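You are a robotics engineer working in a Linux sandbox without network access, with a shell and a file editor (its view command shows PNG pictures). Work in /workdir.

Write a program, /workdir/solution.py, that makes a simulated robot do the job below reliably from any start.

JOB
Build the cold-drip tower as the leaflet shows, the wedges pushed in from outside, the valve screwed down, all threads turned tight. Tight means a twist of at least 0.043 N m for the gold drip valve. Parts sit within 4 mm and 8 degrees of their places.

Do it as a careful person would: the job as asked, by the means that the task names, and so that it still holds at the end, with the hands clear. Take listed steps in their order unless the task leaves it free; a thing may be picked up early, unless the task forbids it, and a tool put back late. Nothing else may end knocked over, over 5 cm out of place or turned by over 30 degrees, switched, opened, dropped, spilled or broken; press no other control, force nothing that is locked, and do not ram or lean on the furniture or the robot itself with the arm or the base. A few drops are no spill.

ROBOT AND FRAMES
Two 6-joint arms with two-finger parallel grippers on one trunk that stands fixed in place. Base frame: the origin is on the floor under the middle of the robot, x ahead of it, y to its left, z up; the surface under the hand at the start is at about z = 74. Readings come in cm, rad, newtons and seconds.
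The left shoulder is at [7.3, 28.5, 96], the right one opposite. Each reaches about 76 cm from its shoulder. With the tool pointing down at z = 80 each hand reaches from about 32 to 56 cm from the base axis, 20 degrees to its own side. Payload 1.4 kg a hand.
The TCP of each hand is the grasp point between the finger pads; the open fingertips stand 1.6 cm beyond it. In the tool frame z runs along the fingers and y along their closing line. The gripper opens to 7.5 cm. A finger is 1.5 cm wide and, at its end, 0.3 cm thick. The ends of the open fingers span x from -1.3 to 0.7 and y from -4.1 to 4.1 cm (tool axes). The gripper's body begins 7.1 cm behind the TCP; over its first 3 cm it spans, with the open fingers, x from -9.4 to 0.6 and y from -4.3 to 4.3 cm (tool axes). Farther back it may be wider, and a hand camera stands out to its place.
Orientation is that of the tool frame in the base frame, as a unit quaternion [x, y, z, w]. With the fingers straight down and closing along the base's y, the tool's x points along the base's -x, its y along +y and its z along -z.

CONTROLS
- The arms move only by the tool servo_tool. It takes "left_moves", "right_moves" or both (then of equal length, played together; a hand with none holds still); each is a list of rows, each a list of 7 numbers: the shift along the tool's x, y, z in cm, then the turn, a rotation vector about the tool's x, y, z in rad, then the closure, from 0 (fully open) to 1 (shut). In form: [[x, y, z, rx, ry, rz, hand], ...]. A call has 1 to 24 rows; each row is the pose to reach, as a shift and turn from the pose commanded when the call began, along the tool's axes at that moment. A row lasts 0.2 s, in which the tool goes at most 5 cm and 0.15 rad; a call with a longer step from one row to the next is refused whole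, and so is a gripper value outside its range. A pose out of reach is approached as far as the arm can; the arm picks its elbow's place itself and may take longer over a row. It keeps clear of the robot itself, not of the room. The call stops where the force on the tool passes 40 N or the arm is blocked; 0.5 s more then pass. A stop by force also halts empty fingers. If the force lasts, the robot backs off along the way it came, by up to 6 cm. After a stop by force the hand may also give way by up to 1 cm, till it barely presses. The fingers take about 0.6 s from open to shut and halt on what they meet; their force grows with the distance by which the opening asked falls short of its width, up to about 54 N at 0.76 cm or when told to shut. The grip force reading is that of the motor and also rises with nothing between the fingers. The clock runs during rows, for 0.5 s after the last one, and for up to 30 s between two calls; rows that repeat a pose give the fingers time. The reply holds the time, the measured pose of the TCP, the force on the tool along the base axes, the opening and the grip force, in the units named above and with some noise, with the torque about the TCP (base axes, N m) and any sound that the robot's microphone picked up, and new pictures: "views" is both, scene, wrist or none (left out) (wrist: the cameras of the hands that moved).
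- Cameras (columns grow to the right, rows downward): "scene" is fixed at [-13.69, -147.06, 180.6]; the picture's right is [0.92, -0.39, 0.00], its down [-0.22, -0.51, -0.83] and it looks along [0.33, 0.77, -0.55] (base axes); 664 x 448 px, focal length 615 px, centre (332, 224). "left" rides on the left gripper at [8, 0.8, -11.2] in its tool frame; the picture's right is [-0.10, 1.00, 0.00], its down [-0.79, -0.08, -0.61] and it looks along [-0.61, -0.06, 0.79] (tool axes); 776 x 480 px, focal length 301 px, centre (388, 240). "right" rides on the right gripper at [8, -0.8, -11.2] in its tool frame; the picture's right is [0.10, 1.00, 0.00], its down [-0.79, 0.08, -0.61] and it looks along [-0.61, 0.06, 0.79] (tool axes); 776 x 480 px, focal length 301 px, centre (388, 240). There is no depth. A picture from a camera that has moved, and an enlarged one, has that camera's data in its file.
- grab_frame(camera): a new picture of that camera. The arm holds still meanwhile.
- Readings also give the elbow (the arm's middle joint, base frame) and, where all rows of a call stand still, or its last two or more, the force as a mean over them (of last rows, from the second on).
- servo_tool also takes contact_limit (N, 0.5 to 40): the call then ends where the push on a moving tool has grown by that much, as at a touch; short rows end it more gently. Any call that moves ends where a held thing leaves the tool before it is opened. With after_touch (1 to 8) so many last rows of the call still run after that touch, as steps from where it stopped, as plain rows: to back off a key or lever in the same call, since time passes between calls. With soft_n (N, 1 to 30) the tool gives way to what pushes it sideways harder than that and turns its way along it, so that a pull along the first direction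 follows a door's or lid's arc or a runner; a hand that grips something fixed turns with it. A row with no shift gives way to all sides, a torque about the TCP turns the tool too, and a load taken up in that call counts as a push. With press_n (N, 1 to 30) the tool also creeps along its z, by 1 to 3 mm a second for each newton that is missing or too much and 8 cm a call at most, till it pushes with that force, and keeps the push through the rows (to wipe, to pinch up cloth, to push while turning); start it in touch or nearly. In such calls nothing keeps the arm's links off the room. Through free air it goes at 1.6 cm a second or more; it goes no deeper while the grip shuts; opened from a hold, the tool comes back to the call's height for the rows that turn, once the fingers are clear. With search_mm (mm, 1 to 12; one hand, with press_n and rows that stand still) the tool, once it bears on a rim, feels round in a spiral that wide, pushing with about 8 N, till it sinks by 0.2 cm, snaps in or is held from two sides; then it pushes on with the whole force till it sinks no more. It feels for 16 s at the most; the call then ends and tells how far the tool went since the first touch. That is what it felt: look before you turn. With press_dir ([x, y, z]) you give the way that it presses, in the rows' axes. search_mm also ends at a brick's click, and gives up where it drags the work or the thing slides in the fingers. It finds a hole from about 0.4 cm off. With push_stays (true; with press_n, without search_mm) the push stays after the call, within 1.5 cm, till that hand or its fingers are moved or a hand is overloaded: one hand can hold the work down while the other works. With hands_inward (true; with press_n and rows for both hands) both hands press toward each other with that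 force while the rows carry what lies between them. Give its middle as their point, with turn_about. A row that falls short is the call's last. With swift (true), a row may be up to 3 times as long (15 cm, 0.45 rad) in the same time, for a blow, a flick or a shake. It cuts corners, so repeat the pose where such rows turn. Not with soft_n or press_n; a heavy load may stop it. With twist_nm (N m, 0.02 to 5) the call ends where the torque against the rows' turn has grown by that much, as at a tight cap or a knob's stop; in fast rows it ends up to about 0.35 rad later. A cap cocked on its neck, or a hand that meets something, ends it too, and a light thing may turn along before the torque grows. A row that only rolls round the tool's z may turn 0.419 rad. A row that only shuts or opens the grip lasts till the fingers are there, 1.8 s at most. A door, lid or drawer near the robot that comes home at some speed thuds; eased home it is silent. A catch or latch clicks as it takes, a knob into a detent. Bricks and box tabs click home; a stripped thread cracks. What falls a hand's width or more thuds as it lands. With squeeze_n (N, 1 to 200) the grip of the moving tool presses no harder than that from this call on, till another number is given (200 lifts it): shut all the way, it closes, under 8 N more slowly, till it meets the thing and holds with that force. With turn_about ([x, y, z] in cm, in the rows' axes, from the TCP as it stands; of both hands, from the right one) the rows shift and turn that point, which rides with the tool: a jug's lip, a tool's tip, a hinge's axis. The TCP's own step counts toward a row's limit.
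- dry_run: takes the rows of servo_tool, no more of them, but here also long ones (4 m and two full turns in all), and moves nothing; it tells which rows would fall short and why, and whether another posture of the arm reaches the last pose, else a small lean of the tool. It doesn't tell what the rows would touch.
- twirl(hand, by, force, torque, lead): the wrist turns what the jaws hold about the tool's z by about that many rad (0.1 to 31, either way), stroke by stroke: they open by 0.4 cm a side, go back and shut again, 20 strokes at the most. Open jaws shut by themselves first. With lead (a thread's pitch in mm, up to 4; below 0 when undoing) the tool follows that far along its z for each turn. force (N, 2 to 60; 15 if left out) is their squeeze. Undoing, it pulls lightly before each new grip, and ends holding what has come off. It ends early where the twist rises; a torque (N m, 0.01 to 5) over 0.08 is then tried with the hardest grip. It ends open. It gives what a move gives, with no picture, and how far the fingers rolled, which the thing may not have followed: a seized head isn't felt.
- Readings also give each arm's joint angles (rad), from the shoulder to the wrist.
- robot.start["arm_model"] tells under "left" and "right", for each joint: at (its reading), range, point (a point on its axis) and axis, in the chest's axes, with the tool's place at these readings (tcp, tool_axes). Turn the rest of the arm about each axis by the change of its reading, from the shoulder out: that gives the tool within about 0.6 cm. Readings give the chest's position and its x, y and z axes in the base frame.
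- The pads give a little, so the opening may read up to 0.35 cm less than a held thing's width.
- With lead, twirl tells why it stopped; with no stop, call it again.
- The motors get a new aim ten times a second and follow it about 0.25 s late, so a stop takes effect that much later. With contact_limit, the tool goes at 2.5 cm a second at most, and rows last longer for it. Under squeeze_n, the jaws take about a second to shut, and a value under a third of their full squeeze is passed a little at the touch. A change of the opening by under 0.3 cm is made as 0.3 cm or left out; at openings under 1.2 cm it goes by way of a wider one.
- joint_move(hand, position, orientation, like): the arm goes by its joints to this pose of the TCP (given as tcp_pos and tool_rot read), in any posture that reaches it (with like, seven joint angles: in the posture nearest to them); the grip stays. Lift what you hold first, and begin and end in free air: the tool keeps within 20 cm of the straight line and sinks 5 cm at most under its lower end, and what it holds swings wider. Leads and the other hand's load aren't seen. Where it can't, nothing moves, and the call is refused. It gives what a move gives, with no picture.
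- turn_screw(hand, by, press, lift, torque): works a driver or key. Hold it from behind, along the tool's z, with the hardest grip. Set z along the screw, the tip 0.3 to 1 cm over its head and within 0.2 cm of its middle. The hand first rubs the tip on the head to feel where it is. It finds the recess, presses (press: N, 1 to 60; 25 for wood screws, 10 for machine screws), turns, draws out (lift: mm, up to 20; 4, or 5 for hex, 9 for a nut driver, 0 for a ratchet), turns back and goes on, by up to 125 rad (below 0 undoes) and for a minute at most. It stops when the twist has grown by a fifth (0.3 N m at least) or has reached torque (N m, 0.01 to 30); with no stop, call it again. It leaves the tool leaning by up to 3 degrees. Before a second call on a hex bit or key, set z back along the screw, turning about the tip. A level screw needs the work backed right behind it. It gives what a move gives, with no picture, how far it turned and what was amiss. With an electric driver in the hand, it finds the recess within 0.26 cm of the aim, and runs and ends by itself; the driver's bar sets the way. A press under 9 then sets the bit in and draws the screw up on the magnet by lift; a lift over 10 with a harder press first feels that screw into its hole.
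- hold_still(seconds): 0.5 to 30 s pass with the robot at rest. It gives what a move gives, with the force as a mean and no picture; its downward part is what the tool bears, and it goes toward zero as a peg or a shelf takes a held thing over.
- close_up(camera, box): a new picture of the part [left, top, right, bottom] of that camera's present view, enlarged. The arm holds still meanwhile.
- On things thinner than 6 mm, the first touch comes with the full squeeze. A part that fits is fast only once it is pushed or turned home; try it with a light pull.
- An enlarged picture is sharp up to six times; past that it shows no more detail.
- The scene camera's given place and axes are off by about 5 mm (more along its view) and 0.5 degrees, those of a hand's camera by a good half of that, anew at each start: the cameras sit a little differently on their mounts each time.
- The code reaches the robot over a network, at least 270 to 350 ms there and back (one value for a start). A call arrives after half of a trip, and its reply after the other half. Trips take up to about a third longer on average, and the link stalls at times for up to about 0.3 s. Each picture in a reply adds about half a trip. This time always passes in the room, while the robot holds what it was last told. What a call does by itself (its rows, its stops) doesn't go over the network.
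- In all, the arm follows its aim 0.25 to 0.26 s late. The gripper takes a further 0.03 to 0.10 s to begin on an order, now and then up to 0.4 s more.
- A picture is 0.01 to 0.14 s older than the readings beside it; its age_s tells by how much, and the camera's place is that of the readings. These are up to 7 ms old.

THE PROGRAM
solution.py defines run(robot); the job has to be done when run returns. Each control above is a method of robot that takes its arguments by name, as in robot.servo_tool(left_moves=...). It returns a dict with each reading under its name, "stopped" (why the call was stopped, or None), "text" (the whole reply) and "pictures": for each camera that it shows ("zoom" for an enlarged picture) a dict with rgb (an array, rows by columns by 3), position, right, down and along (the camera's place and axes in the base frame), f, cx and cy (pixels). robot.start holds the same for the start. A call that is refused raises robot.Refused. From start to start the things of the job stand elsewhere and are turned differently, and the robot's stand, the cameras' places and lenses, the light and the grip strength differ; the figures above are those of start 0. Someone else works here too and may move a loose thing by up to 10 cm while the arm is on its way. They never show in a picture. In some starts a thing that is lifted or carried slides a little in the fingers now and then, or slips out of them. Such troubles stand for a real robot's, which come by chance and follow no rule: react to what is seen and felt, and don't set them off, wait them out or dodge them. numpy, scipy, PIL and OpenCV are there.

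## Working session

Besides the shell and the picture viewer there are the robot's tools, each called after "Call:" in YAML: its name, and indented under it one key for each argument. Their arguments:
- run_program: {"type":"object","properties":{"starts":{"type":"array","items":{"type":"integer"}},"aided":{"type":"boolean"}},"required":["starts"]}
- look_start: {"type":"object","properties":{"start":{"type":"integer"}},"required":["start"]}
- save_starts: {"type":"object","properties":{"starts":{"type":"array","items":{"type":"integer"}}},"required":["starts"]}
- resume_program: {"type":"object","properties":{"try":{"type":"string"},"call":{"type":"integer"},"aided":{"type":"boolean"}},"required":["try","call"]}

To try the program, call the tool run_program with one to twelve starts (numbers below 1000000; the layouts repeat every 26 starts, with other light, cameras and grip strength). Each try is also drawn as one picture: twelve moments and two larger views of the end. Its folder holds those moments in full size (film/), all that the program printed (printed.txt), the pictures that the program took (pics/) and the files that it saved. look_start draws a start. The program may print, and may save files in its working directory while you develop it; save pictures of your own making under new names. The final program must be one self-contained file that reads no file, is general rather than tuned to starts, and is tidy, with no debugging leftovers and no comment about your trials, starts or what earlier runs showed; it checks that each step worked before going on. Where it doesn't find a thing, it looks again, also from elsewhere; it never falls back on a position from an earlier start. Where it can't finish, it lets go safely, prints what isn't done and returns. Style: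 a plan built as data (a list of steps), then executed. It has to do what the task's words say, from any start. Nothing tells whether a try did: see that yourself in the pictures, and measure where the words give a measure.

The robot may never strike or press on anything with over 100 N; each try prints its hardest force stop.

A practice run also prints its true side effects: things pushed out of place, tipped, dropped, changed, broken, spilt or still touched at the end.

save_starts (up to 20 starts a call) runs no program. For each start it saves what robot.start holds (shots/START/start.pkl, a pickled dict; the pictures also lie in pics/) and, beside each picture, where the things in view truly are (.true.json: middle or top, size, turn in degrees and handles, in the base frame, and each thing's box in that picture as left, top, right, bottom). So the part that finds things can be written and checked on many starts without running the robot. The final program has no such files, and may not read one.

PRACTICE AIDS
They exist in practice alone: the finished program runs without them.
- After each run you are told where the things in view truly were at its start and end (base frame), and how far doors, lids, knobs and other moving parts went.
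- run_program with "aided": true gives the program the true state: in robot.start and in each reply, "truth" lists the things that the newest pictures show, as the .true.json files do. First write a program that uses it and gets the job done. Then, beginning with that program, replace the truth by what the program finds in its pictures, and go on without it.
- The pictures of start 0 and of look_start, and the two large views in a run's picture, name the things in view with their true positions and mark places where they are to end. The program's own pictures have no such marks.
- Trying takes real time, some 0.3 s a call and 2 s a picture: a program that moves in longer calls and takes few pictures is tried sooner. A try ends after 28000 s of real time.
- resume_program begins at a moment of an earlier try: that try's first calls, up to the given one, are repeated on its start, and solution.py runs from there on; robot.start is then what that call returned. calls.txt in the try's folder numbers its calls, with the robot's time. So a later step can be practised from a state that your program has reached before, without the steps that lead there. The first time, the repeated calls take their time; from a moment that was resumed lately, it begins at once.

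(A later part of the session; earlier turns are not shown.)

```bash
cd /workdir && cat src/52_grasps.py src/55_world.py
```

```text
# ---------------------------------------------------------------- ways to hold the parts, and their seats

Grasp = namedtuple('Grasp', 'tool width cost')
Grasp.__doc__ = "The tool's pose in a part's frame, the part's width there, and a penalty."
PAD = np.array([0.1, 0, 1.0])
TILTS = (-15, 0, 10, 20, 30, 38, 45, 50)
STANDOFF = 5.0


def pinch(point, heading, tilt, width, cost=0.0):
    axes = tool_axes(heading * DEG, tilt * DEG)
    return Grasp(pose(point - axes @ PAD, axes), width, cost)


def pinches(lowest, width, tilts=TILTS, x=0.0, headings=(0,), cost=0.0):
    """Grasps whose fingertips come down to a height on the part; those that show it from aside are preferred."""
    return [pinch((x, 0, lowest + 0.6 * np.cos(tilt * DEG) + 0.55 * np.sin(abs(tilt) * DEG)), heading, tilt, width,
                  cost + abs(tilt - 25) / 100) for tilt in tilts for heading in headings]


GRASPS = {
    'base': pinches(0.7, 2.63, TILTS[1:7], x=9.19, headings=(90, -90)),
    'upright': [pinch((0, 0, height), 90, tilt, 1.2, tilt / 100)
                for height, tilt in ((19.5, 10), (19, 25), (17.5, 40), (16, 55), (14, 70), (13, 85))],
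    'short shelf': pinches(0.25, 5.8, (0, 4, 8), x=-4.5) + pinches(0.25, 5.8, (20, 35, 45), x=-3.0)
    + pinches(0.3, 5.8, (47, 50), x=-8.3, cost=0.5),
    'long shelf': pinches(0.25, 5.8, TILTS[:7]) + pinches(0.25, 5.8, TILTS[1:7], x=-3.5, cost=0.3),
    'wedge': pinches(0.3, 1.6, x=-0.95) + pinches(0.7, 1.6, TILTS[1:7], x=-1.3, headings=(180,), cost=0.6),
    'dish': pinches(0.62, 5.8),
    'carafe': pinches(2.3, 5.0),
    'collar': pinches(0.7, 4.8),
    'brewing glass': pinches(3.4, 5.6, TILTS + (60,)),
    'basket': pinches(3.9, 5.6, TILTS + (60,)),
    'spreader': pinches(0.65, 1.56),
    'blue glass': pinches(4.2, 5.6, TILTS + (60,)),
    'lid': pinches(0.8, 5.6),
    'valve': [pinch(KNOB * Z, 0, tilt, 2.6) for tilt in (60, 72, 84, 96, 108, 120, 130, -45, -60, -75, -90)],
}
SQUEEZES = {'base': 60, 'upright': 35, 'short shelf': 45, 'long shelf': 45}

Seat = namedtuple('Seat', 'name kind on local gates way short', defaults=(Z, 0.0))
Seat.__doc__ = """A part's place: its pose in the frames of the parts it sits on, and the way out of it.  Each gate is a
distance along that way where the fit gets narrower, with the error that may be left there; short is where it is let go."""


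def seat_pose(seat, poses, out=0.0):
    """The pose of a part some way out of its seat; poses maps the names of the parts in place to their poses."""
    ends = [poses[name] @ seat.local @ pose(out * seat.way) for name in seat.on] or [seat.local @ pose(out * seat.way)]
    if len(ends) == 1:
        return ends[0]
    a, b = (end[:3, 3] for end in ends)
    return pose((a + b) / 2, turn(Z * np.arctan2(b[1] - a[1], b[0] - a[0])))


def on_table(kind, x, y, yaw):
    where = resting(kind, x, y, yaw)
    where[2, 3] = TABLE if kind != 'valve' else where[2, 3]
    return Seat('the table', kind, (), where, ((0.3, 0.4),), where[2, :3])


def turns_of(kind):
    """The turns about its own axis that leave a part as it was."""
    count = 24 if SHAPES[kind].round else KINDS[kind].turns
    return np.array([flat_pose(0, 0, 2 * np.pi * i / count, 0) for i in range(count)])


def opening_for(grasp, kind, letting_go=False):
    return min(grasp.width + (0.8 if letting_go or kind == 'base' else 1.5), FULL_OPENING)


def backed(tools, distance):
    return tools @ pose(-distance * Z)


def grasp_costs(arm, kind, grasps, stations, things, letting_go=False):
    """What each grasp and turn costs for a part that passes some poses and is taken or left at the first of them.

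    things maps obstacles to their poses."""
    tools = np.array(stations) @ (turns_of(kind) @ np.array([grasp.tool for grasp in grasps])[:, None])[:, :, None]
    joints = arm.solve(np.concatenate([tools, backed(tools[:, :, :1], STANDOFF / 2), backed(tools[:, :, :1], STANDOFF)], 2))
    margin, room = arm.margin(joints).min(2), np.full(tools.shape[:2], -1.0)
    for i, grasp in enumerate(grasps):
        possible = margin[i] > -0.05
        if possible.any():
            space = Space(arm, things, opening_for(grasp, kind, letting_go))
            room[i, possible] = space.clearance(joints[i, possible], 1.5).reshape(possible.sum(), -1).min(1)
    return 6 * np.exp(-np.maximum(room, -1) / 0.35) + 4 * np.exp(-np.maximum(margin, -0.2) / 0.06) + [[grasp.cost / 2] for grasp in grasps]


def taking_costs(arm, thing, where, things):
    return grasp_costs(arm, thing.kind, GRASPS[thing.kind], [where, shifted(where, 3 * Z)], things)


def giving_costs(arm, seat, poses, things, grasps=None):
    stations = [seat_pose(seat, poses, out) for out in np.linspace(seat.short, seat.gates[0][0] + 0.6, 3)]
    return grasp_costs(arm, seat.kind, grasps or GRASPS[seat.kind], stations, things, letting_go=True)


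Move = namedtuple('Move', 'cost arm grasp turn')
TOO_COSTLY = 7.0


def best_move(arms, kind, taking, giving):
    """The best arm, grasp and turn to take a part with, from each arm's costs at the two ends."""
    totals = np.array([a.min(1) + b.min(1) for a, b in zip(taking, giving)])
    side, grasp = np.unravel_index(totals.argmin(), totals.shape)
    return Move(totals.min(), arms[side], GRASPS[kind][grasp], turns_of(kind)[taking[side][grasp].argmin()])


UPRIGHTS = ('first upright', 'second upright')
SEATS = {seat.name: seat for seat in (
    Seat('first upright', 'upright', ('base',), pose((-SLOT_AT, 0, 0.4)), ((1.6, 0.12),)),
    Seat('second upright', 'upright', ('base',), pose((SLOT_AT, 0, 0.4)), ((1.6, 0.12),)),
    Seat('dish', 'dish', ('base',), pose(1.55 * Z), ((0.45, 0.1),)),
    Seat('carafe', 'carafe', ('dish',), pose(0.4 * Z), ((1.1, 0.15),)),
    Seat('collar', 'collar', ('carafe',), pose(5.4 * Z), ((0.8, 0.08),)),
    Seat('short shelf', 'short shelf', UPRIGHTS, pose(LOWER_SHOULDER * Z), ((12.6, 0.13), (9.5, 0.14))),
    Seat('brewing glass', 'brewing glass', ('short shelf',), pose(-1.4 * Z), ((2.6, 0.18),)),
    Seat('basket', 'basket', ('brewing glass',), pose(1.46 * Z), ((3.84, 0.3), (1.04, 0.14))),
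    Seat('spreader', 'spreader', ('basket',), pose(4.05 * Z), ((0.65, 0.15),)),
    Seat('long shelf', 'long shelf', UPRIGHTS, pose(UPPER_SHOULDER * Z), ((3.1, 0.13),)),
    Seat('first wedge', 'wedge', UPRIGHTS[:1], flat_pose(-0.6, 0, 0, 21.9), ((2.5, 0.1),), -X, 0.6),
    Seat('second wedge', 'wedge', UPRIGHTS[1:], flat_pose(0.6, 0, np.pi, 21.9), ((2.5, 0.1),), -X, 0.6),
    Seat('blue glass', 'blue glass', ('long shelf',), pose(-1.4 * Z), ((2.6, 0.18),)),
    Seat('lid', 'lid', ('blue glass',), pose(6.78 * Z), ((0.72, 0.06),)),
    Seat('valve', 'valve', ('blue glass',), pose(1.6 * Z), ((6.95, 0.12),)),
)}


# ---------------------------------------------------------------- watching the table

def camera_pose(picture):
    axes = np.array([picture['right'], picture['down'], picture['along']]).T
    return pose(picture['position'], Rotation.from_matrix(axes).as_matrix())


class Camera(Node):
    def __init__(self, name, picture, belief, parent, local, covariance):
        super().__init__(belief, parent, local, covariance)
        self.name = name
        self.lens = {'rgb': np.zeros_like(picture['rgb']), **{key: picture[key] for key in ('f', 'cx', 'cy')}}


class Thing(Node):
    def __init__(self, belief, kind, where, covariance):
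        super().__init__(belief, None, where, covariance)
        self.kind, self.shape = kind, SHAPES[kind]

    @property
    def middle(self):
        return carry(self.pose, self.shape.middle)

    @property
    def corners(self):
        return carry(self.pose, self.shape.corners)


class World:
    """The robot and the things around it, as far as they are known."""

    def __init__(self, robot):
        self.robot, self.belief, self.things, self.placed = robot, Belief(), [], {}
        self.arms = self.left, self.right = [Arm(self, side, robot.start) for side in ('left', 'right')]
        self.last_seen, picture = {}, robot.start['pictures']['scene']
        self.scene = Camera('scene', picture, self.belief, None, camera_pose(picture), doubt(0.7, 0.008))

    def call(self, control, **arguments):
        reply = getattr(self.robot, control)(**arguments)
        for arm in self.arms if 'left_joint angles' in reply else ():
            arm.read(reply)
        return reply

    def other(self, arm):
        return self.left if arm is self.right else self.right

    def all(self, kind):
        return [thing for thing in self.things if thing.kind == kind]

    def poses(self):
        return {name: thing.pose for name, thing in self.placed.items()}

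    def forget(self, thing):
        self.things.remove(thing)
        self.last_seen[thing.kind] = thing.middle

    def missing(self):
        return [kind for kind in KINDS if len(self.all(kind)) < KINDS[kind].count]

    def view(self, camera, picture):
        """A view with the robot's own parts marked as standing in the way."""
        for arm in self.arms:
            if arm.camera is camera:
                arm.read_picture(picture)
        view = View(picture, camera.pose)
        view.source = camera
        for arm in self.arms:
            if arm.camera is camera:
                pieces = [[*FINGER_BACK[:2], *FINGER_PAD[:3], (-2.6, 0, -1.125)],
                          [*FINGER_BACK[1:], (0.65, 0, -7), (-9.9, 0, -5.1), (-9.9, 2.3, -7), (-2.6, 0, -1.125)]]
                for half in [half for piece in pieces for half in np.split(both_fingers(piece, arm.opening), 2)]:
                    view.cover(carry(arm.pose, half), view.mask)
                view.cover(carry(arm.pose, list(itertools.product((-9.6, 0.9), (-5.2, 5.2), (-5.9, -14)))), view.mask)
                view.mask = cv2.dilate(view.mask, np.ones((5 + 2 * int(view.focal / 300),) * 2, np.uint8))
            else:
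                centres, radii = arm.balls(arm.joints)
                view.balls = np.vstack([view.balls, np.column_stack([centres[0], np.maximum(radii, 0.3) + 0.1])])
        return view

    def picture(self, camera, points=None, most=4.0):
        """A new view, enlarged on these points."""
        whole = View(camera.lens, camera.pose)
        pixels = np.clip(whole.project(points)[0] if points is not None else [(0, 0), whole.size], 0, whole.size)
        share = np.clip(((pixels.max(0) - pixels.min(0) + 16) / whole.size).max(), 1 / most, 1)
        if share > 0.85:
            return self.view(camera, self.call('grab_frame', camera=camera.name)['pictures'][camera.name])
        corner = np.clip((pixels.max(0) + pixels.min(0) - share * whole.size) / 2, 0, (1 - share) * whole.size)
        return self.close_up(camera, [*corner, *(corner + share * whole.size)])

    def close_up(self, camera, part):
        return self.view(camera, self.call('close_up', camera=camera.name, box=[int(value) for value in part])['pictures']['zoom'])

    def fit(self, view, shape, where, covariance, ignored=None):
        """Fits a shape whose pose, as the view's camera sees it, has this covariance."""
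        view.camera = view.source.pose
        view.solids = [(thing.shape, thing.pose) for thing in self.things if thing is not ignored]
        ray = unit(carry(where, shape.middle) - view.camera[:3, 3])
        slopes = np.array([np.hstack([np.eye(3), -skew(offset)]) for offset in shape.corners @ where[:3, :3].T])
        slopes = (np.eye(3) - np.outer(ray, ray)) @ slopes
        reach = 2.2 * np.sqrt(np.trace(slopes @ covariance @ slopes.swapaxes(1, 2), axis1=1, axis2=2).mean())
        prior = np.linalg.inv(covariance + 1e-8 * np.eye(6))
        if reach < 0.7:
            return fit_pose(view, shape, where, prior, reach / 2), prior
        span = 0 if shape.round and lean_of(where) < 0.5 else min(int(np.sqrt(covariance[5, 5]) * shape.radius * 4), 6)
        return search(view, shape, where, prior, min(reach, 8.0), np.arange(-span, span + 1) * 0.45 / shape.radius), prior

    def observe(self, view, thing, leeway=1.0):
        """Corrects the belief by a thing's edges.  Tells whether it was seen, or None if it is out of sight."""
        where = thing.pose
        slope = thing.slope(where[:3, 3]) - view.source.slope(where[:3, 3])
        expected = slope @ self.belief.covariance @ slope.T
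        moved = leeway ** 2 * doubt(0.12, 0.012, pivot=thing.middle - where[:3, 3])
        fit, prior = self.fit(view, thing.shape, where, expected + moved, thing)
        if fit.length < (2 if fit.share > 0.1 else 6):
            return None
        if fit.support < (0.4 if thing.shape.clear else 0.5):
            return False
        pull = (fit.information + prior) @ difference(fit.pose, where)
        tight = expected @ np.linalg.inv(np.eye(6) + fit.information @ expected)
        if pull @ (np.linalg.inv(fit.information + prior) - tight) @ pull > 20:
            thing.loosen(moved)
        self.belief.update(slope, fit.information, pull)
        return True

    def landmarks(self, view, most=8, besides=()):
        """Corrects the belief by the solid things that show best in a view."""
        def shown(thing):
            pixels, depth = view.project(carry(thing.pose, thing.shape.points[::8]))
            return view.shows(pixels).sum() / depth.mean() * (3 if thing.kind == 'base' else 1)

        plain = [thing for thing in self.things if not thing.shape.clear and thing.kind != 'leaflet' and thing not in besides]
        return sum(bool(self.observe(view, thing)) for thing in sorted(filter(shown, plain), key=shown, reverse=True)[:most])

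    def look(self, camera, things, around=None, leeway=1.0):
        """Takes a close picture of things, or of points around which they matter; tells which were seen."""
        view = self.picture(camera, np.vstack([thing.corners for thing in things]) if around is None else around)
        return [self.observe(view, thing, leeway) for thing in things]

    def find_fingers(self, arm):
        """Calibrates a hand camera's mount by the outline of the fingers."""
        lines = [pair for line in (FINGER_BACK[:3], FINGER_PAD) for pair in zip(line, line[1:])] + [(FINGER_BACK[0], FINGER_PAD[0])]
        shape = Shape([box(-1, 1, 1, -1, 1)], lines=both_fingers(lines, arm.opening), clear=True)
        view = self.picture(arm.camera, carry(arm.pose, list(itertools.product((0.65,), (-6, 6), (2.5, -4)))))
        view.mask[:], view.balls, where = 0, view.balls[:0], arm.pose
        prior = np.linalg.inv(arm.tool.doubt_from(arm.camera, where[:3, 3]))
        fit = search(view, shape, where, prior, 1.2)
        if fit.support > 0.6:
            slope = arm.tool.slope(where[:3, 3]) - arm.camera.slope(where[:3, 3])
            self.belief.update(slope, fit.information, (fit.information + prior) @ difference(fit.pose, where))
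        return fit.support > 0.6

    def explained(self, view):
        """A mask of what the robot and the known things cover in a view."""
        taken = view.mask.copy()
        for thing in self.things:
            for piece in thing.shape.pieces:
                view.cover(carry(thing.pose, piece), taken)
        pixels, depths = view.project(view.balls[:, :3])
        for pixel, depth, radius in zip(pixels, depths, view.balls[:, 3]):
            if depth > 2 * radius:
                cv2.circle(taken, np.clip(pixel, -2e4, 2e4).astype(int).tolist(), int(radius * view.focal / depth), 1, -1)
        return cv2.dilate(taken, np.ones((3, 3), np.uint8))

    def try_kind(self, view, kind, where, shift):
        """Fits a kind of thing near a resting pose; tells the fit and how much speaks for it, 0 if it is not there."""
        shape, slope = SHAPES[kind], view.source.slope(where[:3, 3])
        covariance = np.diag(np.diag(slope @ self.belief.covariance @ slope.T) * (0, 0, 1, 1, 1, 0))
        fit = self.fit(view, shape, where, covariance + resting_doubt(kind, where, shift, shift / shape.radius))[0]
        inside, around = likeness(view, kind, fit.pose, np.zeros((1, 3)), self.explained(view))
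        plausible = inside[0] > (0.2 if shape.clear else 0.38) and around[0] > (0.75 if kind == 'wedge' else 0.45)
        plausible = (plausible or shape.radius > 7 and fit.support > 0.72) and fit.share > 0.45
        if KINDS[kind].stuff == 'white':
            middle = sampled(view, 'white', carry(fit.pose, WHITE_MIDDLES[kind] * Z), view.mask, 0)
            plausible = plausible and (middle > 0.5) == (kind == 'spreader')
        plausible = plausible and fit.support > LEAST_SUPPORT.get(kind, 0.55) and self.vacant(kind, fit.pose)
        return fit, (fit.support - 0.4) * fit.length * plausible

    def guesses(self, view, kind):
        if kind == 'upright':
            return [resting(kind, *carry(rack.pose, side * RACK_PITCH / 2 * X)[:2], yaw_of(rack.pose))
                    for rack in self.all('rack') for side in (-1, 1)]
        return sightings(view, kind, self.explained(view))

    def scan(self, view, kinds):
        """Looks for missing things in a view and confirms each by a close picture."""
        for kind in [kind for kind in kinds if kind in self.missing()]:
            shape = SHAPES[kind]
            view.camera, view.solids = view.source.pose, []
            for guess in self.guesses(view, kind):
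                if kind in self.missing() and self.vacant(kind, guess):
                    fit = self.try_kind(view, kind, guess, 0.5)[0]
                    if fit.support > LEAST_SUPPORT.get(kind, 0.55) - 0.15 and fit.share > 0.25:
                        around = carry(fit.pose, shape.corners + 1.5 * np.sign(shape.corners - shape.middle))
                        self.confirm(self.picture(view.source, around, 6.0), kind, fit.pose)

    def vacant(self, kind, where):
        """Whether no known thing fills the place."""
        inner = carry(where, SHAPES[kind].hull)
        return all((thing.shape.distance(carry(inverse(thing.pose), inner)) < -0.3).mean() < 0.15 and
                   np.linalg.norm(thing.middle - carry(where, SHAPES[kind].middle)) > (0.5 if 'rest' in (kind, thing.kind) else 2.5)
                   for thing in self.things)

    def confirm(self, view, kind, where):
        """Takes a sighting in, as the kind of thing that fits the view best."""
        pixel = view.project(carry(where, SHAPES[kind].middle))[0]
        fits = {}
        for rival in next((group for group in LOOK_ALIKE if kind in group), [kind]):
            spot = view.on_level(pixel, carry(resting(rival, 0, 0, 0), SHAPES[rival].middle)[2])
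            fits[rival] = self.try_kind(view, rival, resting(rival, *spot[:2], yaw_of(where)), 0.3 if rival == kind else 0.6)
        kind = max(fits, key=lambda name: fits[name][1])
        fit, merit = fits[kind]
        if merit > 0 and kind in self.missing():
            usual = resting(kind, *carry(fit.pose, SHAPES[kind].middle)[:2], yaw_of(fit.pose))
            thing = Thing(self.belief, kind, usual, resting_doubt(kind, usual, 4.0))
            slope = thing.slope(usual[:3, 3]) - view.source.slope(usual[:3, 3])
            self.belief.update(slope, fit.information, fit.information @ difference(fit.pose, usual))
            self.things.append(thing)

    def search_with(self, camera):
        """Scans all that a camera sees: the whole picture, then, for small things, its parts."""
        whole = self.picture(camera)
        self.landmarks(whole)
        self.scan(whole, KINDS)
        for corner in itertools.product((0, 0.32, 0.64), repeat=2):
            small = [kind for kind in self.missing() if SHAPES[kind].radius < 7]
            pixels = (corner + np.mgrid[0:0.36:6j, 0:0.36:6j].reshape(2, -1).T) * (whole.size - 1)
            spots = whole.on_level(pixels, TABLE)[:, :2]
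            useful = ((spots > TABLE_LOW) & (spots < TABLE_HIGH)).all(1) & whole.shows(pixels, 0)
            if small and useful.mean() > 0.2:
                self.scan(self.close_up(camera, [*pixels[0], *pixels[-1]]), small)
```

```bash
cd /workdir && cat src/60_hands.py src/65_handling.py
```

```text
# ---------------------------------------------------------------- moving about

def space_for(arm, without=(), opening=None):
    """The room as it is now, for an arm with what it holds."""
    world = arm.world
    things = {thing: thing.pose for thing in world.things if thing is not arm.held and thing not in without}
    return Space(arm, things, opening, load_of(arm), world.other(arm))


def travel(arm, joints, pace=1.0):
    for via in space_for(arm).route(joints):
        if np.abs(via - arm.joints).max() > 0.03:
            arm.swing_to(via, pace)


def apart(arm, joints, other, other_joints):
    """The least distance between two arms over rows of their joint angles."""
    (centres, radii), (other_centres, other_radii) = arm.balls(joints), other.balls(other_joints)
    return (cdist(np.vstack(centres), np.vstack(other_centres)) - np.tile(radii, len(centres))[:, None]
            - np.tile(other_radii, len(other_centres))).min()


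def park(arm):
    travel(arm, np.array([arm.outward * 1.1, -0.3, 0.45, -0.45, 0, 0]))


def make_room(arm, postures):
    """Parks the other arm if it is near an arm's way to some postures."""
    other, postures = arm.world.other(arm), np.nan_to_num(np.reshape(postures, (-1, 6)))
    if apart(other, other.joints, arm, np.vstack([np.linspace(arm.joints, postures[0], 4)[1:], postures])) < 12:
        park(other)


LOOKOUTS = ((32, 46, 96, 5, 6), (36, 34, 96, 20, 38), (32, 10, 96, -70, 22), (24, 40, 96, 5, -10), (44, 58, 102, 35, 30))


def lookout(arm, x, y, z, heading, tilt):
    """A high posture from which the hand's camera sees a part of the arm's side of the table."""
    return arm.solve(pose((x, y * arm.outward, z), tool_axes(heading * arm.outward * DEG, tilt * DEG)))


def search_from_lookouts(world, least=0):
    """Takes each arm's camera to its lookouts, to the least number of them or until all things are known."""
    for arm in world.arms:
        park(arm)
    if world.missing():
        world.search_with(world.scene)
    for number, spot in enumerate(LOOKOUTS):
        for arm in world.arms:
            joints = lookout(arm, *spot)
            if number < least or world.missing():
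                make_room(arm, joints)
                if space_for(arm).clearance(joints)[0] > 2.5:
                    travel(arm, joints)
                    world.search_with(arm.camera)


def look_again(world, kind, attempt):
    """Looks for a lost thing: first from where the cameras are, then from the lookouts."""
    if attempt:
        return search_from_lookouts(world)
    spot = world.last_seen.get(kind, np.zeros(3))
    for camera in sorted([arm.camera for arm in world.arms], key=lambda eye: np.linalg.norm(eye.pose[:3, 3] - spot))[:1] + [world.scene]:
        if kind in world.missing():
            world.search_with(camera)


def survey(world):
    """Finds all things and calibrates the arms on them."""
    for arm in world.arms:
        arm.resync()
        world.find_fingers(arm)
    world.scan(world.picture(world.scene), ['leaflet', 'rack', 'upright'])
    search_from_lookouts(world, least=2)


# ---------------------------------------------------------------- picking and placing

def obstacles(world, *without):
    return {thing: thing.pose for thing in world.things if thing not in without}


def clear_of(arm, space, tool, directions, least=0.0):
    """The nearest pose, straight from a tool pose along one of some directions, that is well clear of everything."""
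    distances, best = np.arange(0, 16.1, 1.0), (-np.inf, tool)
    for rank, direction in enumerate(directions):
        tools = np.array([shifted(tool, distance * direction) for distance in distances])
        joints = arm.solve(tools)
        margin, room = arm.margin(joints), space.clearance(np.nan_to_num(joints))
        fine = np.cumprod((margin > min(0.02, margin[0] - 0.01)) & (room > min(room[0], 0.6) - 0.2))
        merit = np.minimum(room, 2.5) - 0.02 * distances - 0.3 * np.maximum(least - distances, 0) - 0.4 * min(rank, 2) - 99 * (1 - fine)
        best = max(best, (merit.max(), tools[merit.argmax()]), key=lambda option: option[0])
    return best[1]


LEVEL_WAYS = [turn(Z * a) @ X for a in np.arange(8) * np.pi / 4]


def back_away(arm):
    """Draws a hand, with what it holds, straight back from what is near it."""
    for directions in ([Z] if arm.held else [-arm.pose[:3, 2]], [Z, -arm.pose[:3, 2], *LEVEL_WAYS]):
        goal = clear_of(arm, space_for(arm), arm.pose, directions)
        if np.linalg.norm(difference(goal, arm.pose)) > 0.5:
            arm.glide(goal, 5.0, free=False)


def take_bearings(arm, besides=()):
    arm.world.landmarks(arm.world.picture(arm.camera), besides=besides)


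def sight(world, camera, thing):
    """Finds a thing near its believed place, or else forgets it."""
    view = world.picture(camera, carry(thing.pose, thing.shape.corners + 1.5 * np.sign(thing.shape.corners - thing.shape.middle)))
    if not any(world.observe(view, thing, leeway) for leeway in (1.5, 4, 9)):
        world.forget(thing)
        raise Trouble(f'the {thing.kind} is not where it was')


def steer(arm, frame, goal, look, tolerance, tries, free=True):
    """Moves an arm until a frame that rides on it is at a goal, and looks after each move; tells whether it got there."""
    for _ in range(tries):
        error = difference(goal(), frame.pose)
        if np.abs(error / tolerance).max() > 5:
            arm.glide(goal() @ inverse(frame.pose) @ arm.pose, 3.0, free)
        else:
            arm.trim(error, frame.pose[:3, 3], tolerance, free)
        look()
        if np.abs(difference(goal(), frame.pose) / tolerance).max() < 1:
            return True
    return False


def tolerances(across, along, lean, yaw, way=Z):
    return np.concatenate([across + (along - across) * np.abs(way), [lean, lean, yaw]])


def reach_for(arm, thing, grasp, opening):
    """Brings the open fingers around a thing."""
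    world, tool = arm.world, thing.pose @ grasp.tool
    make_room(arm, arm.solve(tool))
    arm.grip(opening)
    travel(arm, arm.solve(clear_of(arm, space_for(arm), tool, [-tool[:3, 2]], least=8.0)))
    take_bearings(arm, [thing])
    sight(world, arm.camera, thing)
    for distance, across, tries in ((STANDOFF, 0.5, 1), (2.2, 0.25, 3), (0.0, 0.16, 4)):
        if distance < np.linalg.norm(difference(thing.pose @ grasp.tool, arm.pose)[:3]) - 1 or not distance:
            steer(arm, arm.tool, lambda: backed(thing.pose @ grasp.tool, distance), lambda: sight(world, arm.camera, thing),
                  tolerances(across, across, 0.03, 0.03), tries)
    if np.linalg.norm(difference(thing.pose @ grasp.tool, arm.pose)[:3]) > 0.5:
        raise Trouble(f'the fingers do not get to the {thing.kind}')


def close_on(arm, thing, grasp, squeeze):
    arm.grip(0.0, squeeze)
    if abs(arm.opening + 0.1 - grasp.width) > 0.5:
        arm.grip(opening_for(grasp, thing.kind))
        thing.loosen(doubt(0.5, 0.05))
        raise Trouble(f'the fingers missed the {thing.kind}')


def pick(thing, move):
    """Takes a thing and lifts it clear."""
    arm, grasp = move.arm, move.grasp
    thing.local = thing.local @ move.turn
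    reach_for(arm, thing, grasp, opening_for(grasp, thing.kind))
    close_on(arm, thing, grasp, SQUEEZES.get(thing.kind, 25))
    thing.attach(arm.tool)
    thing.local = shifted(thing.local, -(thing.local @ grasp.tool)[1, 3] * Y)
    thing.loosen(doubt(0.1, 0.02, pivot=arm.pose[:3, 3] - thing.pose[:3, 3]))
    arm.held, arm.hold = thing, grasp
    arm.glide(shifted(arm.pose, 3 * Z), 3.0, free=False)
    back_away(arm)
    see_held(arm)


def may_have_slid(arm):
    arm.held.loosen(doubt(0.025, 0.004, pivot=arm.pose[:3, 3] - arm.held.pose[:3, 3]))


def see_held(arm):
    """Measures how a thing sits in the fingers."""
    may_have_slid(arm)
    view = arm.world.picture(arm.camera, arm.held.corners)
    return any(arm.world.observe(view, arm.held, leeway) is not False for leeway in (1, 3, 7))


def vantages(arm, focus):
    """Postures, and their camera poses, from which a point shows clear of the fingers."""
    joints = np.random.default_rng(1).uniform((-1.9, -0.8, -1.0, -2.6, -1.3, -1.9), (1.9, 1.6, 1.35, -0.2, 1.3, 1.9), (30000, 6))
    joints[0] = arm.joints
    cameras = arm.tool.outer @ chain(joints)[:, 6] @ arm.camera.local
    rays = focus - cameras[:, :3, 3]
    right, down, ahead = (rays[:, None] @ cameras[:, :3, :3])[:, 0].T
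    distance = np.linalg.norm(rays, axis=1)
    dip = -rays[:, 2] / distance
    usable = (distance > 17) & (distance < 48) & (dip > 0.14) & (dip < 0.75) & (np.abs(right) < ahead - 6) & (down > 5 - 0.78 * ahead)
    usable &= (down < -0.15 * ahead - 3) | (down < 0.1 * ahead) & (np.abs(right) > 0.35 * ahead + 5)
    return joints[usable], cameras[usable]


def promise(view, shape, where, foci):
    """The information about a shape's pose, about the middle of some points, that close pictures of these would give."""
    points, tangents, length = view.edges(shape, where, gap=2.0, most=120)
    near = cdist(carry(where, points), foci).min(1) < 6
    if near.sum() < 4:
        return np.zeros((6, 6))
    slope = view.normals(shape, where, points[near], tangents[near])[2]
    slope[:, 3:6] += cross(where[:3, 3] - foci.mean(0), slope[:, :3])
    blur = 0.15 + 0.025 * view.focal / np.linalg.norm(foci.mean(0) - view.camera[:3, 3])
    return size_aside(slope.T @ slope * min(length / len(points), 25 / near.sum()) / blur ** 2)


def watch_from_aside(arm, foci, entry, supports, postures):
    """Takes an arm's camera to where it best measures the other arm's part, at an entry pose, against its supports.

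    The other arm is going to pass the postures.  Tells whether there is such a place."""
    world, busy, focus = arm.world, arm.world.other(arm), foci.mean(0)
    joints, cameras = vantages(arm, focus)
    centres, radii = busy.balls(postures[-1])
    ray = unit(focus - carry(busy.tool.outer @ chain(postures[-1])[0, 6], busy.camera.local[:3, 3]))
    rays = focus - cameras[:, :3, 3]
    merits = (np.linalg.norm(cross(ray, unit(rays) * (1, 1, 0)), axis=1) + 0.5) / np.sqrt(np.linalg.norm(rays, axis=1))
    merits *= np.exp(-0.06 * np.abs(joints - arm.joints).sum(1)) * (space_for(arm).clearance(joints, 4.0) > 3.5)
    known = np.linalg.inv(9 * busy.held.doubt_from(supports[0], busy.held.pose[:3, 3]) + doubt(0.1, 0.01))
    poses, options = {**obstacles(world), busy.held: entry}, []
    for i in itertools.islice((i for i in np.argsort(-merits) if merits[i] and apart(arm, joints[i], busy, postures) > 7), 50):
        view = View(arm.camera.lens, cameras[i])
        view.balls, promises = np.column_stack([centres[0], np.maximum(radii, 0.3)]), []
        for thing in (busy.held, *supports):
            view.solids = [(other.shape, where) for other, where in poses.items() if other is not thing]
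            promises.append(promise(view, thing.shape, poses[thing], foci))
        part, place = promises[0], sum(promises[1:]) + np.linalg.inv(doubt(0.3, 0.006))
        left = np.diag(np.linalg.inv(known + part @ np.linalg.solve(part + place, place)))
        options.append((left @ (1, 1, 0.5, 9, 9, 9 * (not busy.held.shape.round)) / np.sqrt(merits[i]), i))
    for _, i in sorted(options)[:3]:
        try:
            travel(arm, joints[i])
            return True
        except Blocked:
            continue
    return False


class Seating:
    """Steers the part that an arm holds into a seat."""

    def __init__(self, arm, seat):
        self.arm, self.seat, self.world, self.thing = arm, seat, arm.world, arm.held
        self.supports = [self.world.placed[name] for name in seat.on]
        self.cameras, self.offset = [arm.camera], np.zeros(3)

    def goal(self, out):
        return shifted(seat_pose(self.seat, self.world.poses(), out), self.offset)

    def way(self):
        return self.goal(0)[:3, :3] @ self.seat.way

    def out(self):
        """How far the part still is from home."""
        return (self.thing.pose[:3, 3] - self.goal(0)[:3, 3]) @ self.way()

    def tool_at(self, out):
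        return self.goal(out) @ inverse(self.thing.local)

    def foci(self, out):
        """Where the part, some way out, meets each of its supports."""
        frames = [support.pose for support in self.supports] or [np.eye(4)]
        return np.array([carry(frame @ self.seat.local, out * self.seat.way) for frame in frames])

    def views(self):
        """Close views, from each camera, of where the part meets its seat, with the supports seen in them."""
        mouths = self.foci(min(self.out(), self.seat.gates[0][0]))
        offset = self.thing.pose[:3, 3] + 1.5 * self.way() - mouths.mean(0)
        reach = np.vstack([np.eye(3), -np.eye(3)]) * (4.5 if self.supports else self.thing.shape.radius + 3)
        for camera in self.cameras:
            for mouth in mouths:
                view = self.world.picture(camera, np.vstack([mouth + reach, mouth + offset + reach]))
                for support in self.supports:
                    self.world.observe(view, support)
                yield view

    def look(self):
        may_have_slid(self.arm)
        for support in self.supports:
            support.loosen(doubt(0.015, 0.0015))
        for view in self.views():
            any(self.world.observe(view, self.thing, leeway) is not False for leeway in (1, 3, 7))

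    def approach(self):
        """Carries the part to the seat's mouth, where both hands' cameras see it."""
        arm, world, seat, thing = self.arm, self.world, self.seat, self.thing
        hold = arm.hold._replace(tool=inverse(thing.local))
        costs = giving_costs(arm, seat, world.poses(), obstacles(world, thing), [hold])[0]
        if costs.min() > 2 * TOO_COSTLY:
            raise Awkward(f'the {thing.kind} cannot go into its place as it is held')
        thing.local = thing.local @ inverse(turns_of(thing.kind)[costs.argmin()])
        mouth = self.tool_at(seat.gates[0][0] + 0.6)
        start = clear_of(arm, space_for(arm), mouth, [self.way(), Z, *LEVEL_WAYS])
        postures = arm.solve(np.array([start, backed(self.tool_at(seat.short), STANDOFF), self.tool_at(seat.short), mouth]))
        postures = postures[np.isfinite(postures).all(1)]
        make_room(arm, postures)
        travel(arm, arm.solve(start))
        see_held(arm)
        take_bearings(arm, [thing])
        self.look()
        observer, gate = world.other(arm), seat.gates[0][0]
        if seat.on and watch_from_aside(observer, self.foci(gate), self.goal(gate + 0.3), self.supports, postures):
            take_bearings(observer, [thing])
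            self.cameras.append(observer.camera)
            self.look()

    def go(self, out, across, along, tries, free):
        reach = max(self.thing.shape.high[0], 2.5)
        yaw = 0.2 if self.thing.shape.round else max(across / reach, 0.012)
        lean = np.clip(across / max(reach, self.thing.shape.high[2] / 2), 0.015, 0.05)
        tolerance = tolerances(across, along, lean, yaw, self.way())
        return steer(self.arm, self.thing, lambda: self.goal(out), self.look, tolerance, tries, free)

    def advance(self, out, across, slack):
        """Goes on along the way, past guides that may touch; tells whether the part came along."""
        for stage in np.linspace(self.out(), out, 2 + int(abs(self.out() - out) / 3))[1:]:
            for _ in range(3):
                self.go(stage, across, 0.1, 1, free=False)
                if self.out() < stage + slack:
                    break
            else:
                return False
        return True

    def enter(self):
        """Lines the part up at each gate and moves it through; where it sticks, it draws back and tries a little aside."""
        gates, short = self.seat.gates, self.seat.short
        self.go(gates[0][0] + 0.7, 0.25, 0.25, 2, free=True)
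        for (gate, across), end in zip(gates, [later + 0.3 for later, _ in gates[1:]] + [short + 0.04]):
            first = gate == gates[0][0]
            for attempt in range(7):
                self.offset = cross(self.way(), turn(self.way() * attempt * 2.4) @ unit(np.ones(3))) * across * 1.5 * (attempt > 1)
                self.go(gate + 0.3, across, 0.16, 6, free=first)
                if self.advance(max(gate - 0.4, end), across, 0.2) and self.advance(end, 0.15, 0.2):
                    break
            else:
                raise Trouble(f'the {self.thing.kind} does not go into its place')
        self.offset = np.zeros(3)

    def check(self):
        """Makes sure that the part, once let go, sits in its seat."""
        world, thing = self.world, self.thing
        for view in self.views():
            any(world.observe(view, thing, leeway) for leeway in (1, 3))
        error = difference(self.goal(self.seat.short), thing.pose)
        if self.supports and np.linalg.norm(error[:3]) > 0.35 + self.seat.short or np.linalg.norm(error[3:5]) > 6 * DEG:
            raise Trouble(f'the {thing.kind} does not sit in its place')
        if len(self.supports) == 1 and not self.seat.short:
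            firmness = np.linalg.inv(doubt(0.08, 0.01, rise=0.03, yaw=1.0 if thing.shape.round else 0.02))
            slope = thing.slope(thing.pose[:3, 3]) - self.supports[0].slope(thing.pose[:3, 3])
            world.belief.update(slope, firmness, firmness @ error)


def let_go(arm, onto=None):
    thing, arm.held = arm.held, None
    arm.grip(opening_for(arm.hold, thing.kind, letting_go=True))
    thing.attach(onto)
    thing.loosen(doubt(0.12, 0.02))


def place(arm, seat):
    """Puts what an arm holds into a seat and draws the hand back."""
    world, thing, seating = arm.world, arm.held, Seating(arm, seat)
    seating.approach()
    seating.enter()
    let_go(arm, world.placed['base'] if seat.on else None)
    back_away(arm)
    seating.check()
    if seat.on:
        world.placed[seat.name] = thing
```

```bash
cd /workdir && cat src/70_site.py src/75_jobs.py src/90_plan.py exp/h.py
```

```text
# ---------------------------------------------------------------- choosing where to build

Standin = namedtuple('Standin', 'name shape')
STOPOVER_COST = 2.5
TABLE_EDGE = 19.0
HARDEST_FIRST = ('first wedge', 'second wedge', 'short shelf', 'long shelf', 'valve', 'lid')


def room_at(shape, where, things):
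    """The gap between a shape at a pose and the nearest of some things."""
    back = inverse(where)
    return min([shape.distance(carry(back @ there, thing.shape.hull)).min() for thing, there in things.items()
                if np.linalg.norm(carry(back @ there, thing.shape.middle) - shape.middle) < shape.radius + thing.shape.radius + 6] + [6.0])


def move_cost(arms, kind, taking, giving):
    """The cost of bringing a part, directly or by way of the table."""
    detour = np.min(taking) + np.min(giving) + STOPOVER_COST if kind != 'upright' else np.inf
    return min(best_move(arms, kind, taking, giving).cost, detour)


def rehearse(world, site, loose, limit):
    """The cost of building the tower at a site among the loose things, or infinity if it passes a limit."""
    base, = world.all('base')
    poses, rooms, things = {'base': site}, {}, {**loose, Standin('base', base.shape): site}
    for name, seat in SEATS.items():
        part = next((thing for thing in things if thing in loose and thing.kind == seat.kind), None)
        things = {thing: where for thing, where in things.items() if thing is not part}
        rooms[name], poses[name] = (part, things), seat_pose(seat, poses)
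        things = {**things, Standin(name, SHAPES[seat.kind]): poses[name]}
    total = 0.0
    for name in sorted(SEATS, key=lambda name: name not in HARDEST_FIRST):
        part, things = rooms[name]
        giving = [giving_costs(arm, SEATS[name], poses, things) for arm in world.arms]
        cost = np.min(giving)
        if part and cost < TOO_COSTLY:
            taking = [taking_costs(arm, part, part.pose, things) for arm in world.arms]
            cost = move_cost(world.arms, part.kind, taking, giving)
        total += min(cost, 20) + 20 * (cost > TOO_COSTLY)
        if total > limit:
            return np.inf
    return total


def sites(base, loose):
    """Free poses for the base, each unlike those before it; first those with room around them that lie square before the robot."""
    spots = np.array(list(itertools.product(np.arange(25, 47, 1.5), np.arange(-45, 46, 1.5))))
    points = np.vstack([carry(where, thing.shape.hull) for thing, where in loose.items() if thing.kind != 'upright'])
    points = np.unique(np.round(points * (1, 1, 0.5) * 2) / 2, axis=0) * (1, 1, 2)
    options = []
    for yaw in np.arange(0, 180, 10) * DEG:
        axes = turn(Z * yaw)[:2, :2]
        beyond = np.abs((spots @ axes)[:, None] - points[:, :2] @ axes) - base.shape.high[:2]
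        gaps = np.linalg.norm(np.maximum(beyond, 0), axis=2)
        edge = spots[:, 0] - np.abs(axes[0]) @ base.shape.high[:2] - TABLE_EDGE
        crowding = np.exp(-(gaps - 0.6 * np.minimum(points[:, 2] - TABLE, 8)).min(1) / 2.5)
        ranks = np.hypot((spots[:, 0] - 31) / 8, spots[:, 1] / 9) + abs(np.cos(yaw)) + crowding
        options += [(rank, *spot, yaw) for rank, spot, free in zip(ranks, spots, (gaps.min(1) > 1.3) & (edge > 0)) if free]
    chosen = np.zeros((0, 3))
    for _, *site in sorted(options):
        if (np.hypot(np.linalg.norm(chosen[:, :2] - site[:2], axis=1) / 4, wrap(chosen[:, 2] - site[2], np.pi) / 0.3) > 1).all():
            chosen = np.vstack([chosen, site])
            yield flat_pose(*site)


# ---------------------------------------------------------------- the steps

def loose_parts(world, kind):
    """The parts of a kind that are not in their places; looks for them if none is known."""
    for attempt in range(3):
        parts = [thing for thing in world.all(kind) if thing not in world.placed.values()]
        if parts:
            return parts
        look_again(world, kind, attempt)
    raise Trouble(f'the {kind} is not to be seen')


def stopovers(world, thing):
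    """Free seats on the table for a thing, nearest first, with the obstacles that they are free of."""
    things = obstacles(world, thing)
    spots = sorted(itertools.product(range(28, 53, 6), range(-48, 49, 6)), key=lambda spot: np.hypot(spot[0] - 36, abs(spot[1]) - 15))
    yaws = np.arange(0, 360 / KINDS[thing.kind].turns, 30) * DEG if KINDS[thing.kind].turns else [0.0]
    seats = (on_table(thing.kind, *spot, yaw) for spot in spots for yaw in yaws)
    return (seat for seat in seats if room_at(thing.shape, seat.local, things) > 3)


def plan_move(world, thing, seat):
    """The best first move toward a seat, and where it leads: to that seat, or to a stopover for a new grasp."""
    things = obstacles(world, thing)
    taking = [taking_costs(arm, thing, thing.pose, things) for arm in world.arms]
    giving = [giving_costs(arm, seat, world.poses(), things) for arm in world.arms]
    move = best_move(world.arms, thing.kind, taking, giving)
    best, least = (move.cost, move, seat), np.min(taking) + np.min(giving) + STOPOVER_COST
    for stopover in itertools.islice(stopovers(world, thing), 80 * (thing.kind != 'upright')):
        if best[0] < least + 2 or least > 3 * TOO_COSTLY:
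            break
        there = [taking_costs(arm, thing, stopover.local, things) for arm in world.arms]
        move = best_move(world.arms, thing.kind, taking, there)
        cost = move.cost + best_move(world.arms, thing.kind, there, giving).cost + STOPOVER_COST
        best = min(best, (cost, move, stopover), key=lambda option: option[0])
    return best


def bring(world, seat):
    """Brings a part of the seat's kind into the seat."""
    for _ in range(3):
        holding = [arm for arm in world.arms if arm.held]
        if holding:
            return place(holding[0], seat)
        thing, (cost, move, goal) = min(((thing, plan_move(world, thing, seat)) for thing in loose_parts(world, seat.kind)),
                                        key=lambda option: option[1][0])
        if cost > 3 * TOO_COSTLY:
            break
        pick(thing, move)
        place(move.arm, goal)
        if goal is seat:
            return
    raise Trouble(f'no hand can bring the {seat.kind} to its place')


def fit_part(world, name):
    bring(world, SEATS[name])


def set_base(world):
    """Moves the base to where the hands can best build on it, unless it is there already."""
    base, = loose_parts(world, 'base')
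    loose = obstacles(world, base)
    least, best = rehearse(world, base.pose, loose, np.inf) - STOPOVER_COST, None
    for count, site in enumerate(itertools.islice(sites(base, loose), 60)):
        if count > 10 and least < 22:
            break
        cost = rehearse(world, site, loose, least)
        if cost < least:
            least, best = cost, on_table('base', *site[:2, 3], yaw_of(site))
    if best:
        bring(world, best)
    world.placed['base'], = loose_parts(world, 'base')


# ---------------------------------------------------------------- the plan

Step = namedtuple('Step', 'name action arguments')
PLAN = [
    Step('look over the table', survey, ()),
    Step('set the base', set_base, ()),
    *[Step(name, fit_part, (name,)) for name in SEATS],
]
ATTEMPTS = 1


def recover(world):
    """Brings the hands into a state from which a step can begin anew."""
    for arm in world.arms:
        if arm.has_lost_hold():
            world.forget(arm.held)
            arm.held = None
        back_away(arm)


def carry_out(world, step):
    """Tries a step until it has worked; tells whether it has."""
    for attempt in range(ATTEMPTS):
        try:
            if attempt:
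                recover(world)
            step.action(world, *step.arguments)
            return True
        except Trouble as trouble:
            print(f'{step.name}: {trouble}')
    return False


def run(robot):
    world = World(robot)
    for index, step in enumerate(PLAN):
        if not carry_out(world, step):
            print('Not done:', ', '.join(later.name for later in PLAN[index:]))
            return


# ---- development harness
import pickle,os,time,glob,io,traceback
class _P(pickle.Pickler):
    def persistent_id(s,o):
        if isinstance(o,type) and globals().get(o.__name__) is o: return ('c',o.__name__)
        if isinstance(o,Shape):
            for k,v in SHAPES.items():
                if v is o: return ('s',k)
        if o is _S.get('robot'): return ('r','')
class _U(pickle.Unpickler):
    def persistent_load(s,p): return globals()[p[1]] if p[0]=='c' else SHAPES[p[1]] if p[0]=='s' else _S.get('robot')
_S={'robot':object(),'n':0,'t':0.0,'truth':{}}
def load_world(f):
    w=_U(open(f,'rb')).load()
    for a in w.arms:
        a.__dict__.pop('friction',None)
        if not hasattr(a,'drag'): a.drag=np.outer((-1, 1), (0.006, -0.0005, 0.006, 0.0115, 0.0125, 0.012))
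    return w
def note(*a):
    if 'log' in _S: print('%4d %6.1f'%(_S['n'],_S['t']),*[np.round(x,2) if isinstance(x,(np.ndarray,float)) else x for x in a],file=_S['log'],flush=True)
def snapshot(world,tag):
    world.call('hold_still',seconds=0.5);_P(open('w_%04d_%s_%.1f.pkl'%(_S['n'],tag.replace(' ','-'),_S['t']),'wb')).dump(world);note('SNAP',tag,'cpu %.0f'%time.process_time())
def _wrap(owner,name):
    def deco(f):
        old=globals()[name] if owner is None else getattr(owner,name);new=lambda *a,**k:f(old,*a,**k)
        if owner is None: globals()[name]=new
        else: setattr(owner,name,new)
    return deco
@_wrap(World,'call')
def _(old,w,control,**k):
    _S['n']+=1;r=old(w,control,**k);_S['t']=r.get('time',_S['t']);_S['reply']=r if 'left_force' in r else _S.get('reply')
    if 'obs' in _S and 'left_force' in r: pickle.dump(('call',_S['n'],control,{x:y for x,y in k.items() if 'moves' not in x},{x:y for x,y in r.items() if x not in('pictures','text','truth')},[a.aim for a in w.arms],[a.pose for a in w.arms]),_S['obs'])
    if r.get('stopped') or r.get('sound'): note('!!',control,r.get('stopped'),r.get('sound'))
    if 'obs' in _S and r.get('truth') and r.get('pictures'): pickle.dump(('truth',_S['n'],r['truth']),_S['obs'])
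    return r
@_wrap(World,'view')
def _(old,w,camera,picture):
    v=old(w,camera,picture);v.n=_S['n']
    if 'obs' in _S: pickle.dump(('view',v.n,camera.name,cv2.imencode('.png',v.mask)[1],v.balls.astype(np.float32)),_S['obs'])
    return v
@_wrap(World,'fit')
def _(old,w,view,shape,where,cov,ignored=None):
    r=old(w,view,shape,where,cov,ignored);_S['fit']=r[0];_S['cov']=cov;return r
@_wrap(World,'observe')
def _(old,w,view,thing,*a,**k):
    b=thing.pose;cam=view.source.pose;sol=[(t.kind,t.pose.astype(np.float32)) for t in w.things if t is not thing];r=old(w,view,thing,*a,**k);f=_S['fit']
    if 'obs' in _S: pickle.dump(('obs',view.n,thing.kind,r,cam,b,tuple(f),_S['cov'],sol),_S['obs']);_S['obs'].flush()
    return r
@_wrap(Trouble,'__init__')
def _(old,e,*a):
    old(e,*a);note('TROUBLE',*a)
@_wrap(None,'carry_out')
def _(old,w,step):
    note('STEP',step.name);r=old(w,step)
    w.dev_done=getattr(w,'dev_done',[])+[step.name]*bool(r);snapshot(w,step.name);return r
def run(robot,_run=run,_World=World):
    global PLAN
    _S.update(robot=robot,log=open('log.txt','w'),obs=open('obs.pkl','wb'),t=robot.start['time']);np.set_printoptions(suppress=True,linewidth=200)
    if 'ONLY' in globals(): PLAN=[s for i,s in enumerate(PLAN) if i in ONLY]
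    if robot.start['time']>0:
        F=glob.glob(os.getcwd()+'/../*_start%s/w_*.pkl'%os.getcwd().split('_start')[1].split('_')[0]);F=[f for f in F if abs(float(f[:-4].split('_')[-1])-robot.start['time'])<0.3 and ('FROM' not in globals() or FROM in f)]
        f=sorted(F)[-1];w=load_world(f);_S['n']=int(os.path.basename(f)[2:6]);note('RESUME',f)
        for a in w.arms: a.read(robot.start)
        PLAN=[s for s in PLAN if s.name not in w.dev_done]
        World.__new__=lambda cls,*a:w;World.__init__=lambda *a:None
    try: _run(robot)
    except Exception:
        note(traceback.format_exc());print("EXC")
@_wrap(None,'steer')
def _(old,arm,frame,goal,look,tol,tries,free=True):
    def look2():
        look();e=difference(goal(),frame.pose);r=_S.get('reply') or {}
        note('  steer',arm.side[0],getattr(frame,'kind','tool'),'z%.2f'%(frame.pose[2,3]-74),np.round(e[:3]*10,1),np.round(e[3:]*1000).astype(int),'tol %.1f'%(tol[:3].min()*10),'F',r.get(arm.side+'_force'),'w',arm.opening,_S.pop('seen',''))
    return old(arm,frame,goal,look2,tol,tries,free)
@_wrap(World,'observe')
def _(old,w,view,thing,*a,**k):
    r=old(w,view,thing,*a,**k);_S['seen']=(_S.get('seen','')+' %s:%s%s'%(view.source.name[0],thing.kind[:3],'-' if r is None else '%d%s'%(_S['fit'].support*100,'' if r else '!')))[-70:];return r
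@_wrap(None,'pick')
def _(old,thing,move):
    note('PICK',thing.kind,move.arm.side,'cost',move.cost,'tilt %.0f'%(np.arccos(-move.grasp.tool[2,2])/DEG),thing.middle);old(thing,move);note('  held',difference(thing.local,inverse(move.grasp.tool))*[10,10,10,1e3,1e3,1e3],'w',move.arm.opening)
@_wrap(Seating,'approach')
def _(old,s):
    note('PLACE',s.seat.name);old(s);note('  cams',[c.pose[:3,3].round().tolist() for c in s.cameras])
@_wrap(Seating,'check')
def _(old,s):
    try: old(s)
    finally: note('  check',np.round(difference(s.goal(0),s.thing.pose)*[10,10,10,1e3,1e3,1e3],1),_S.pop('seen','')[-30:])
```

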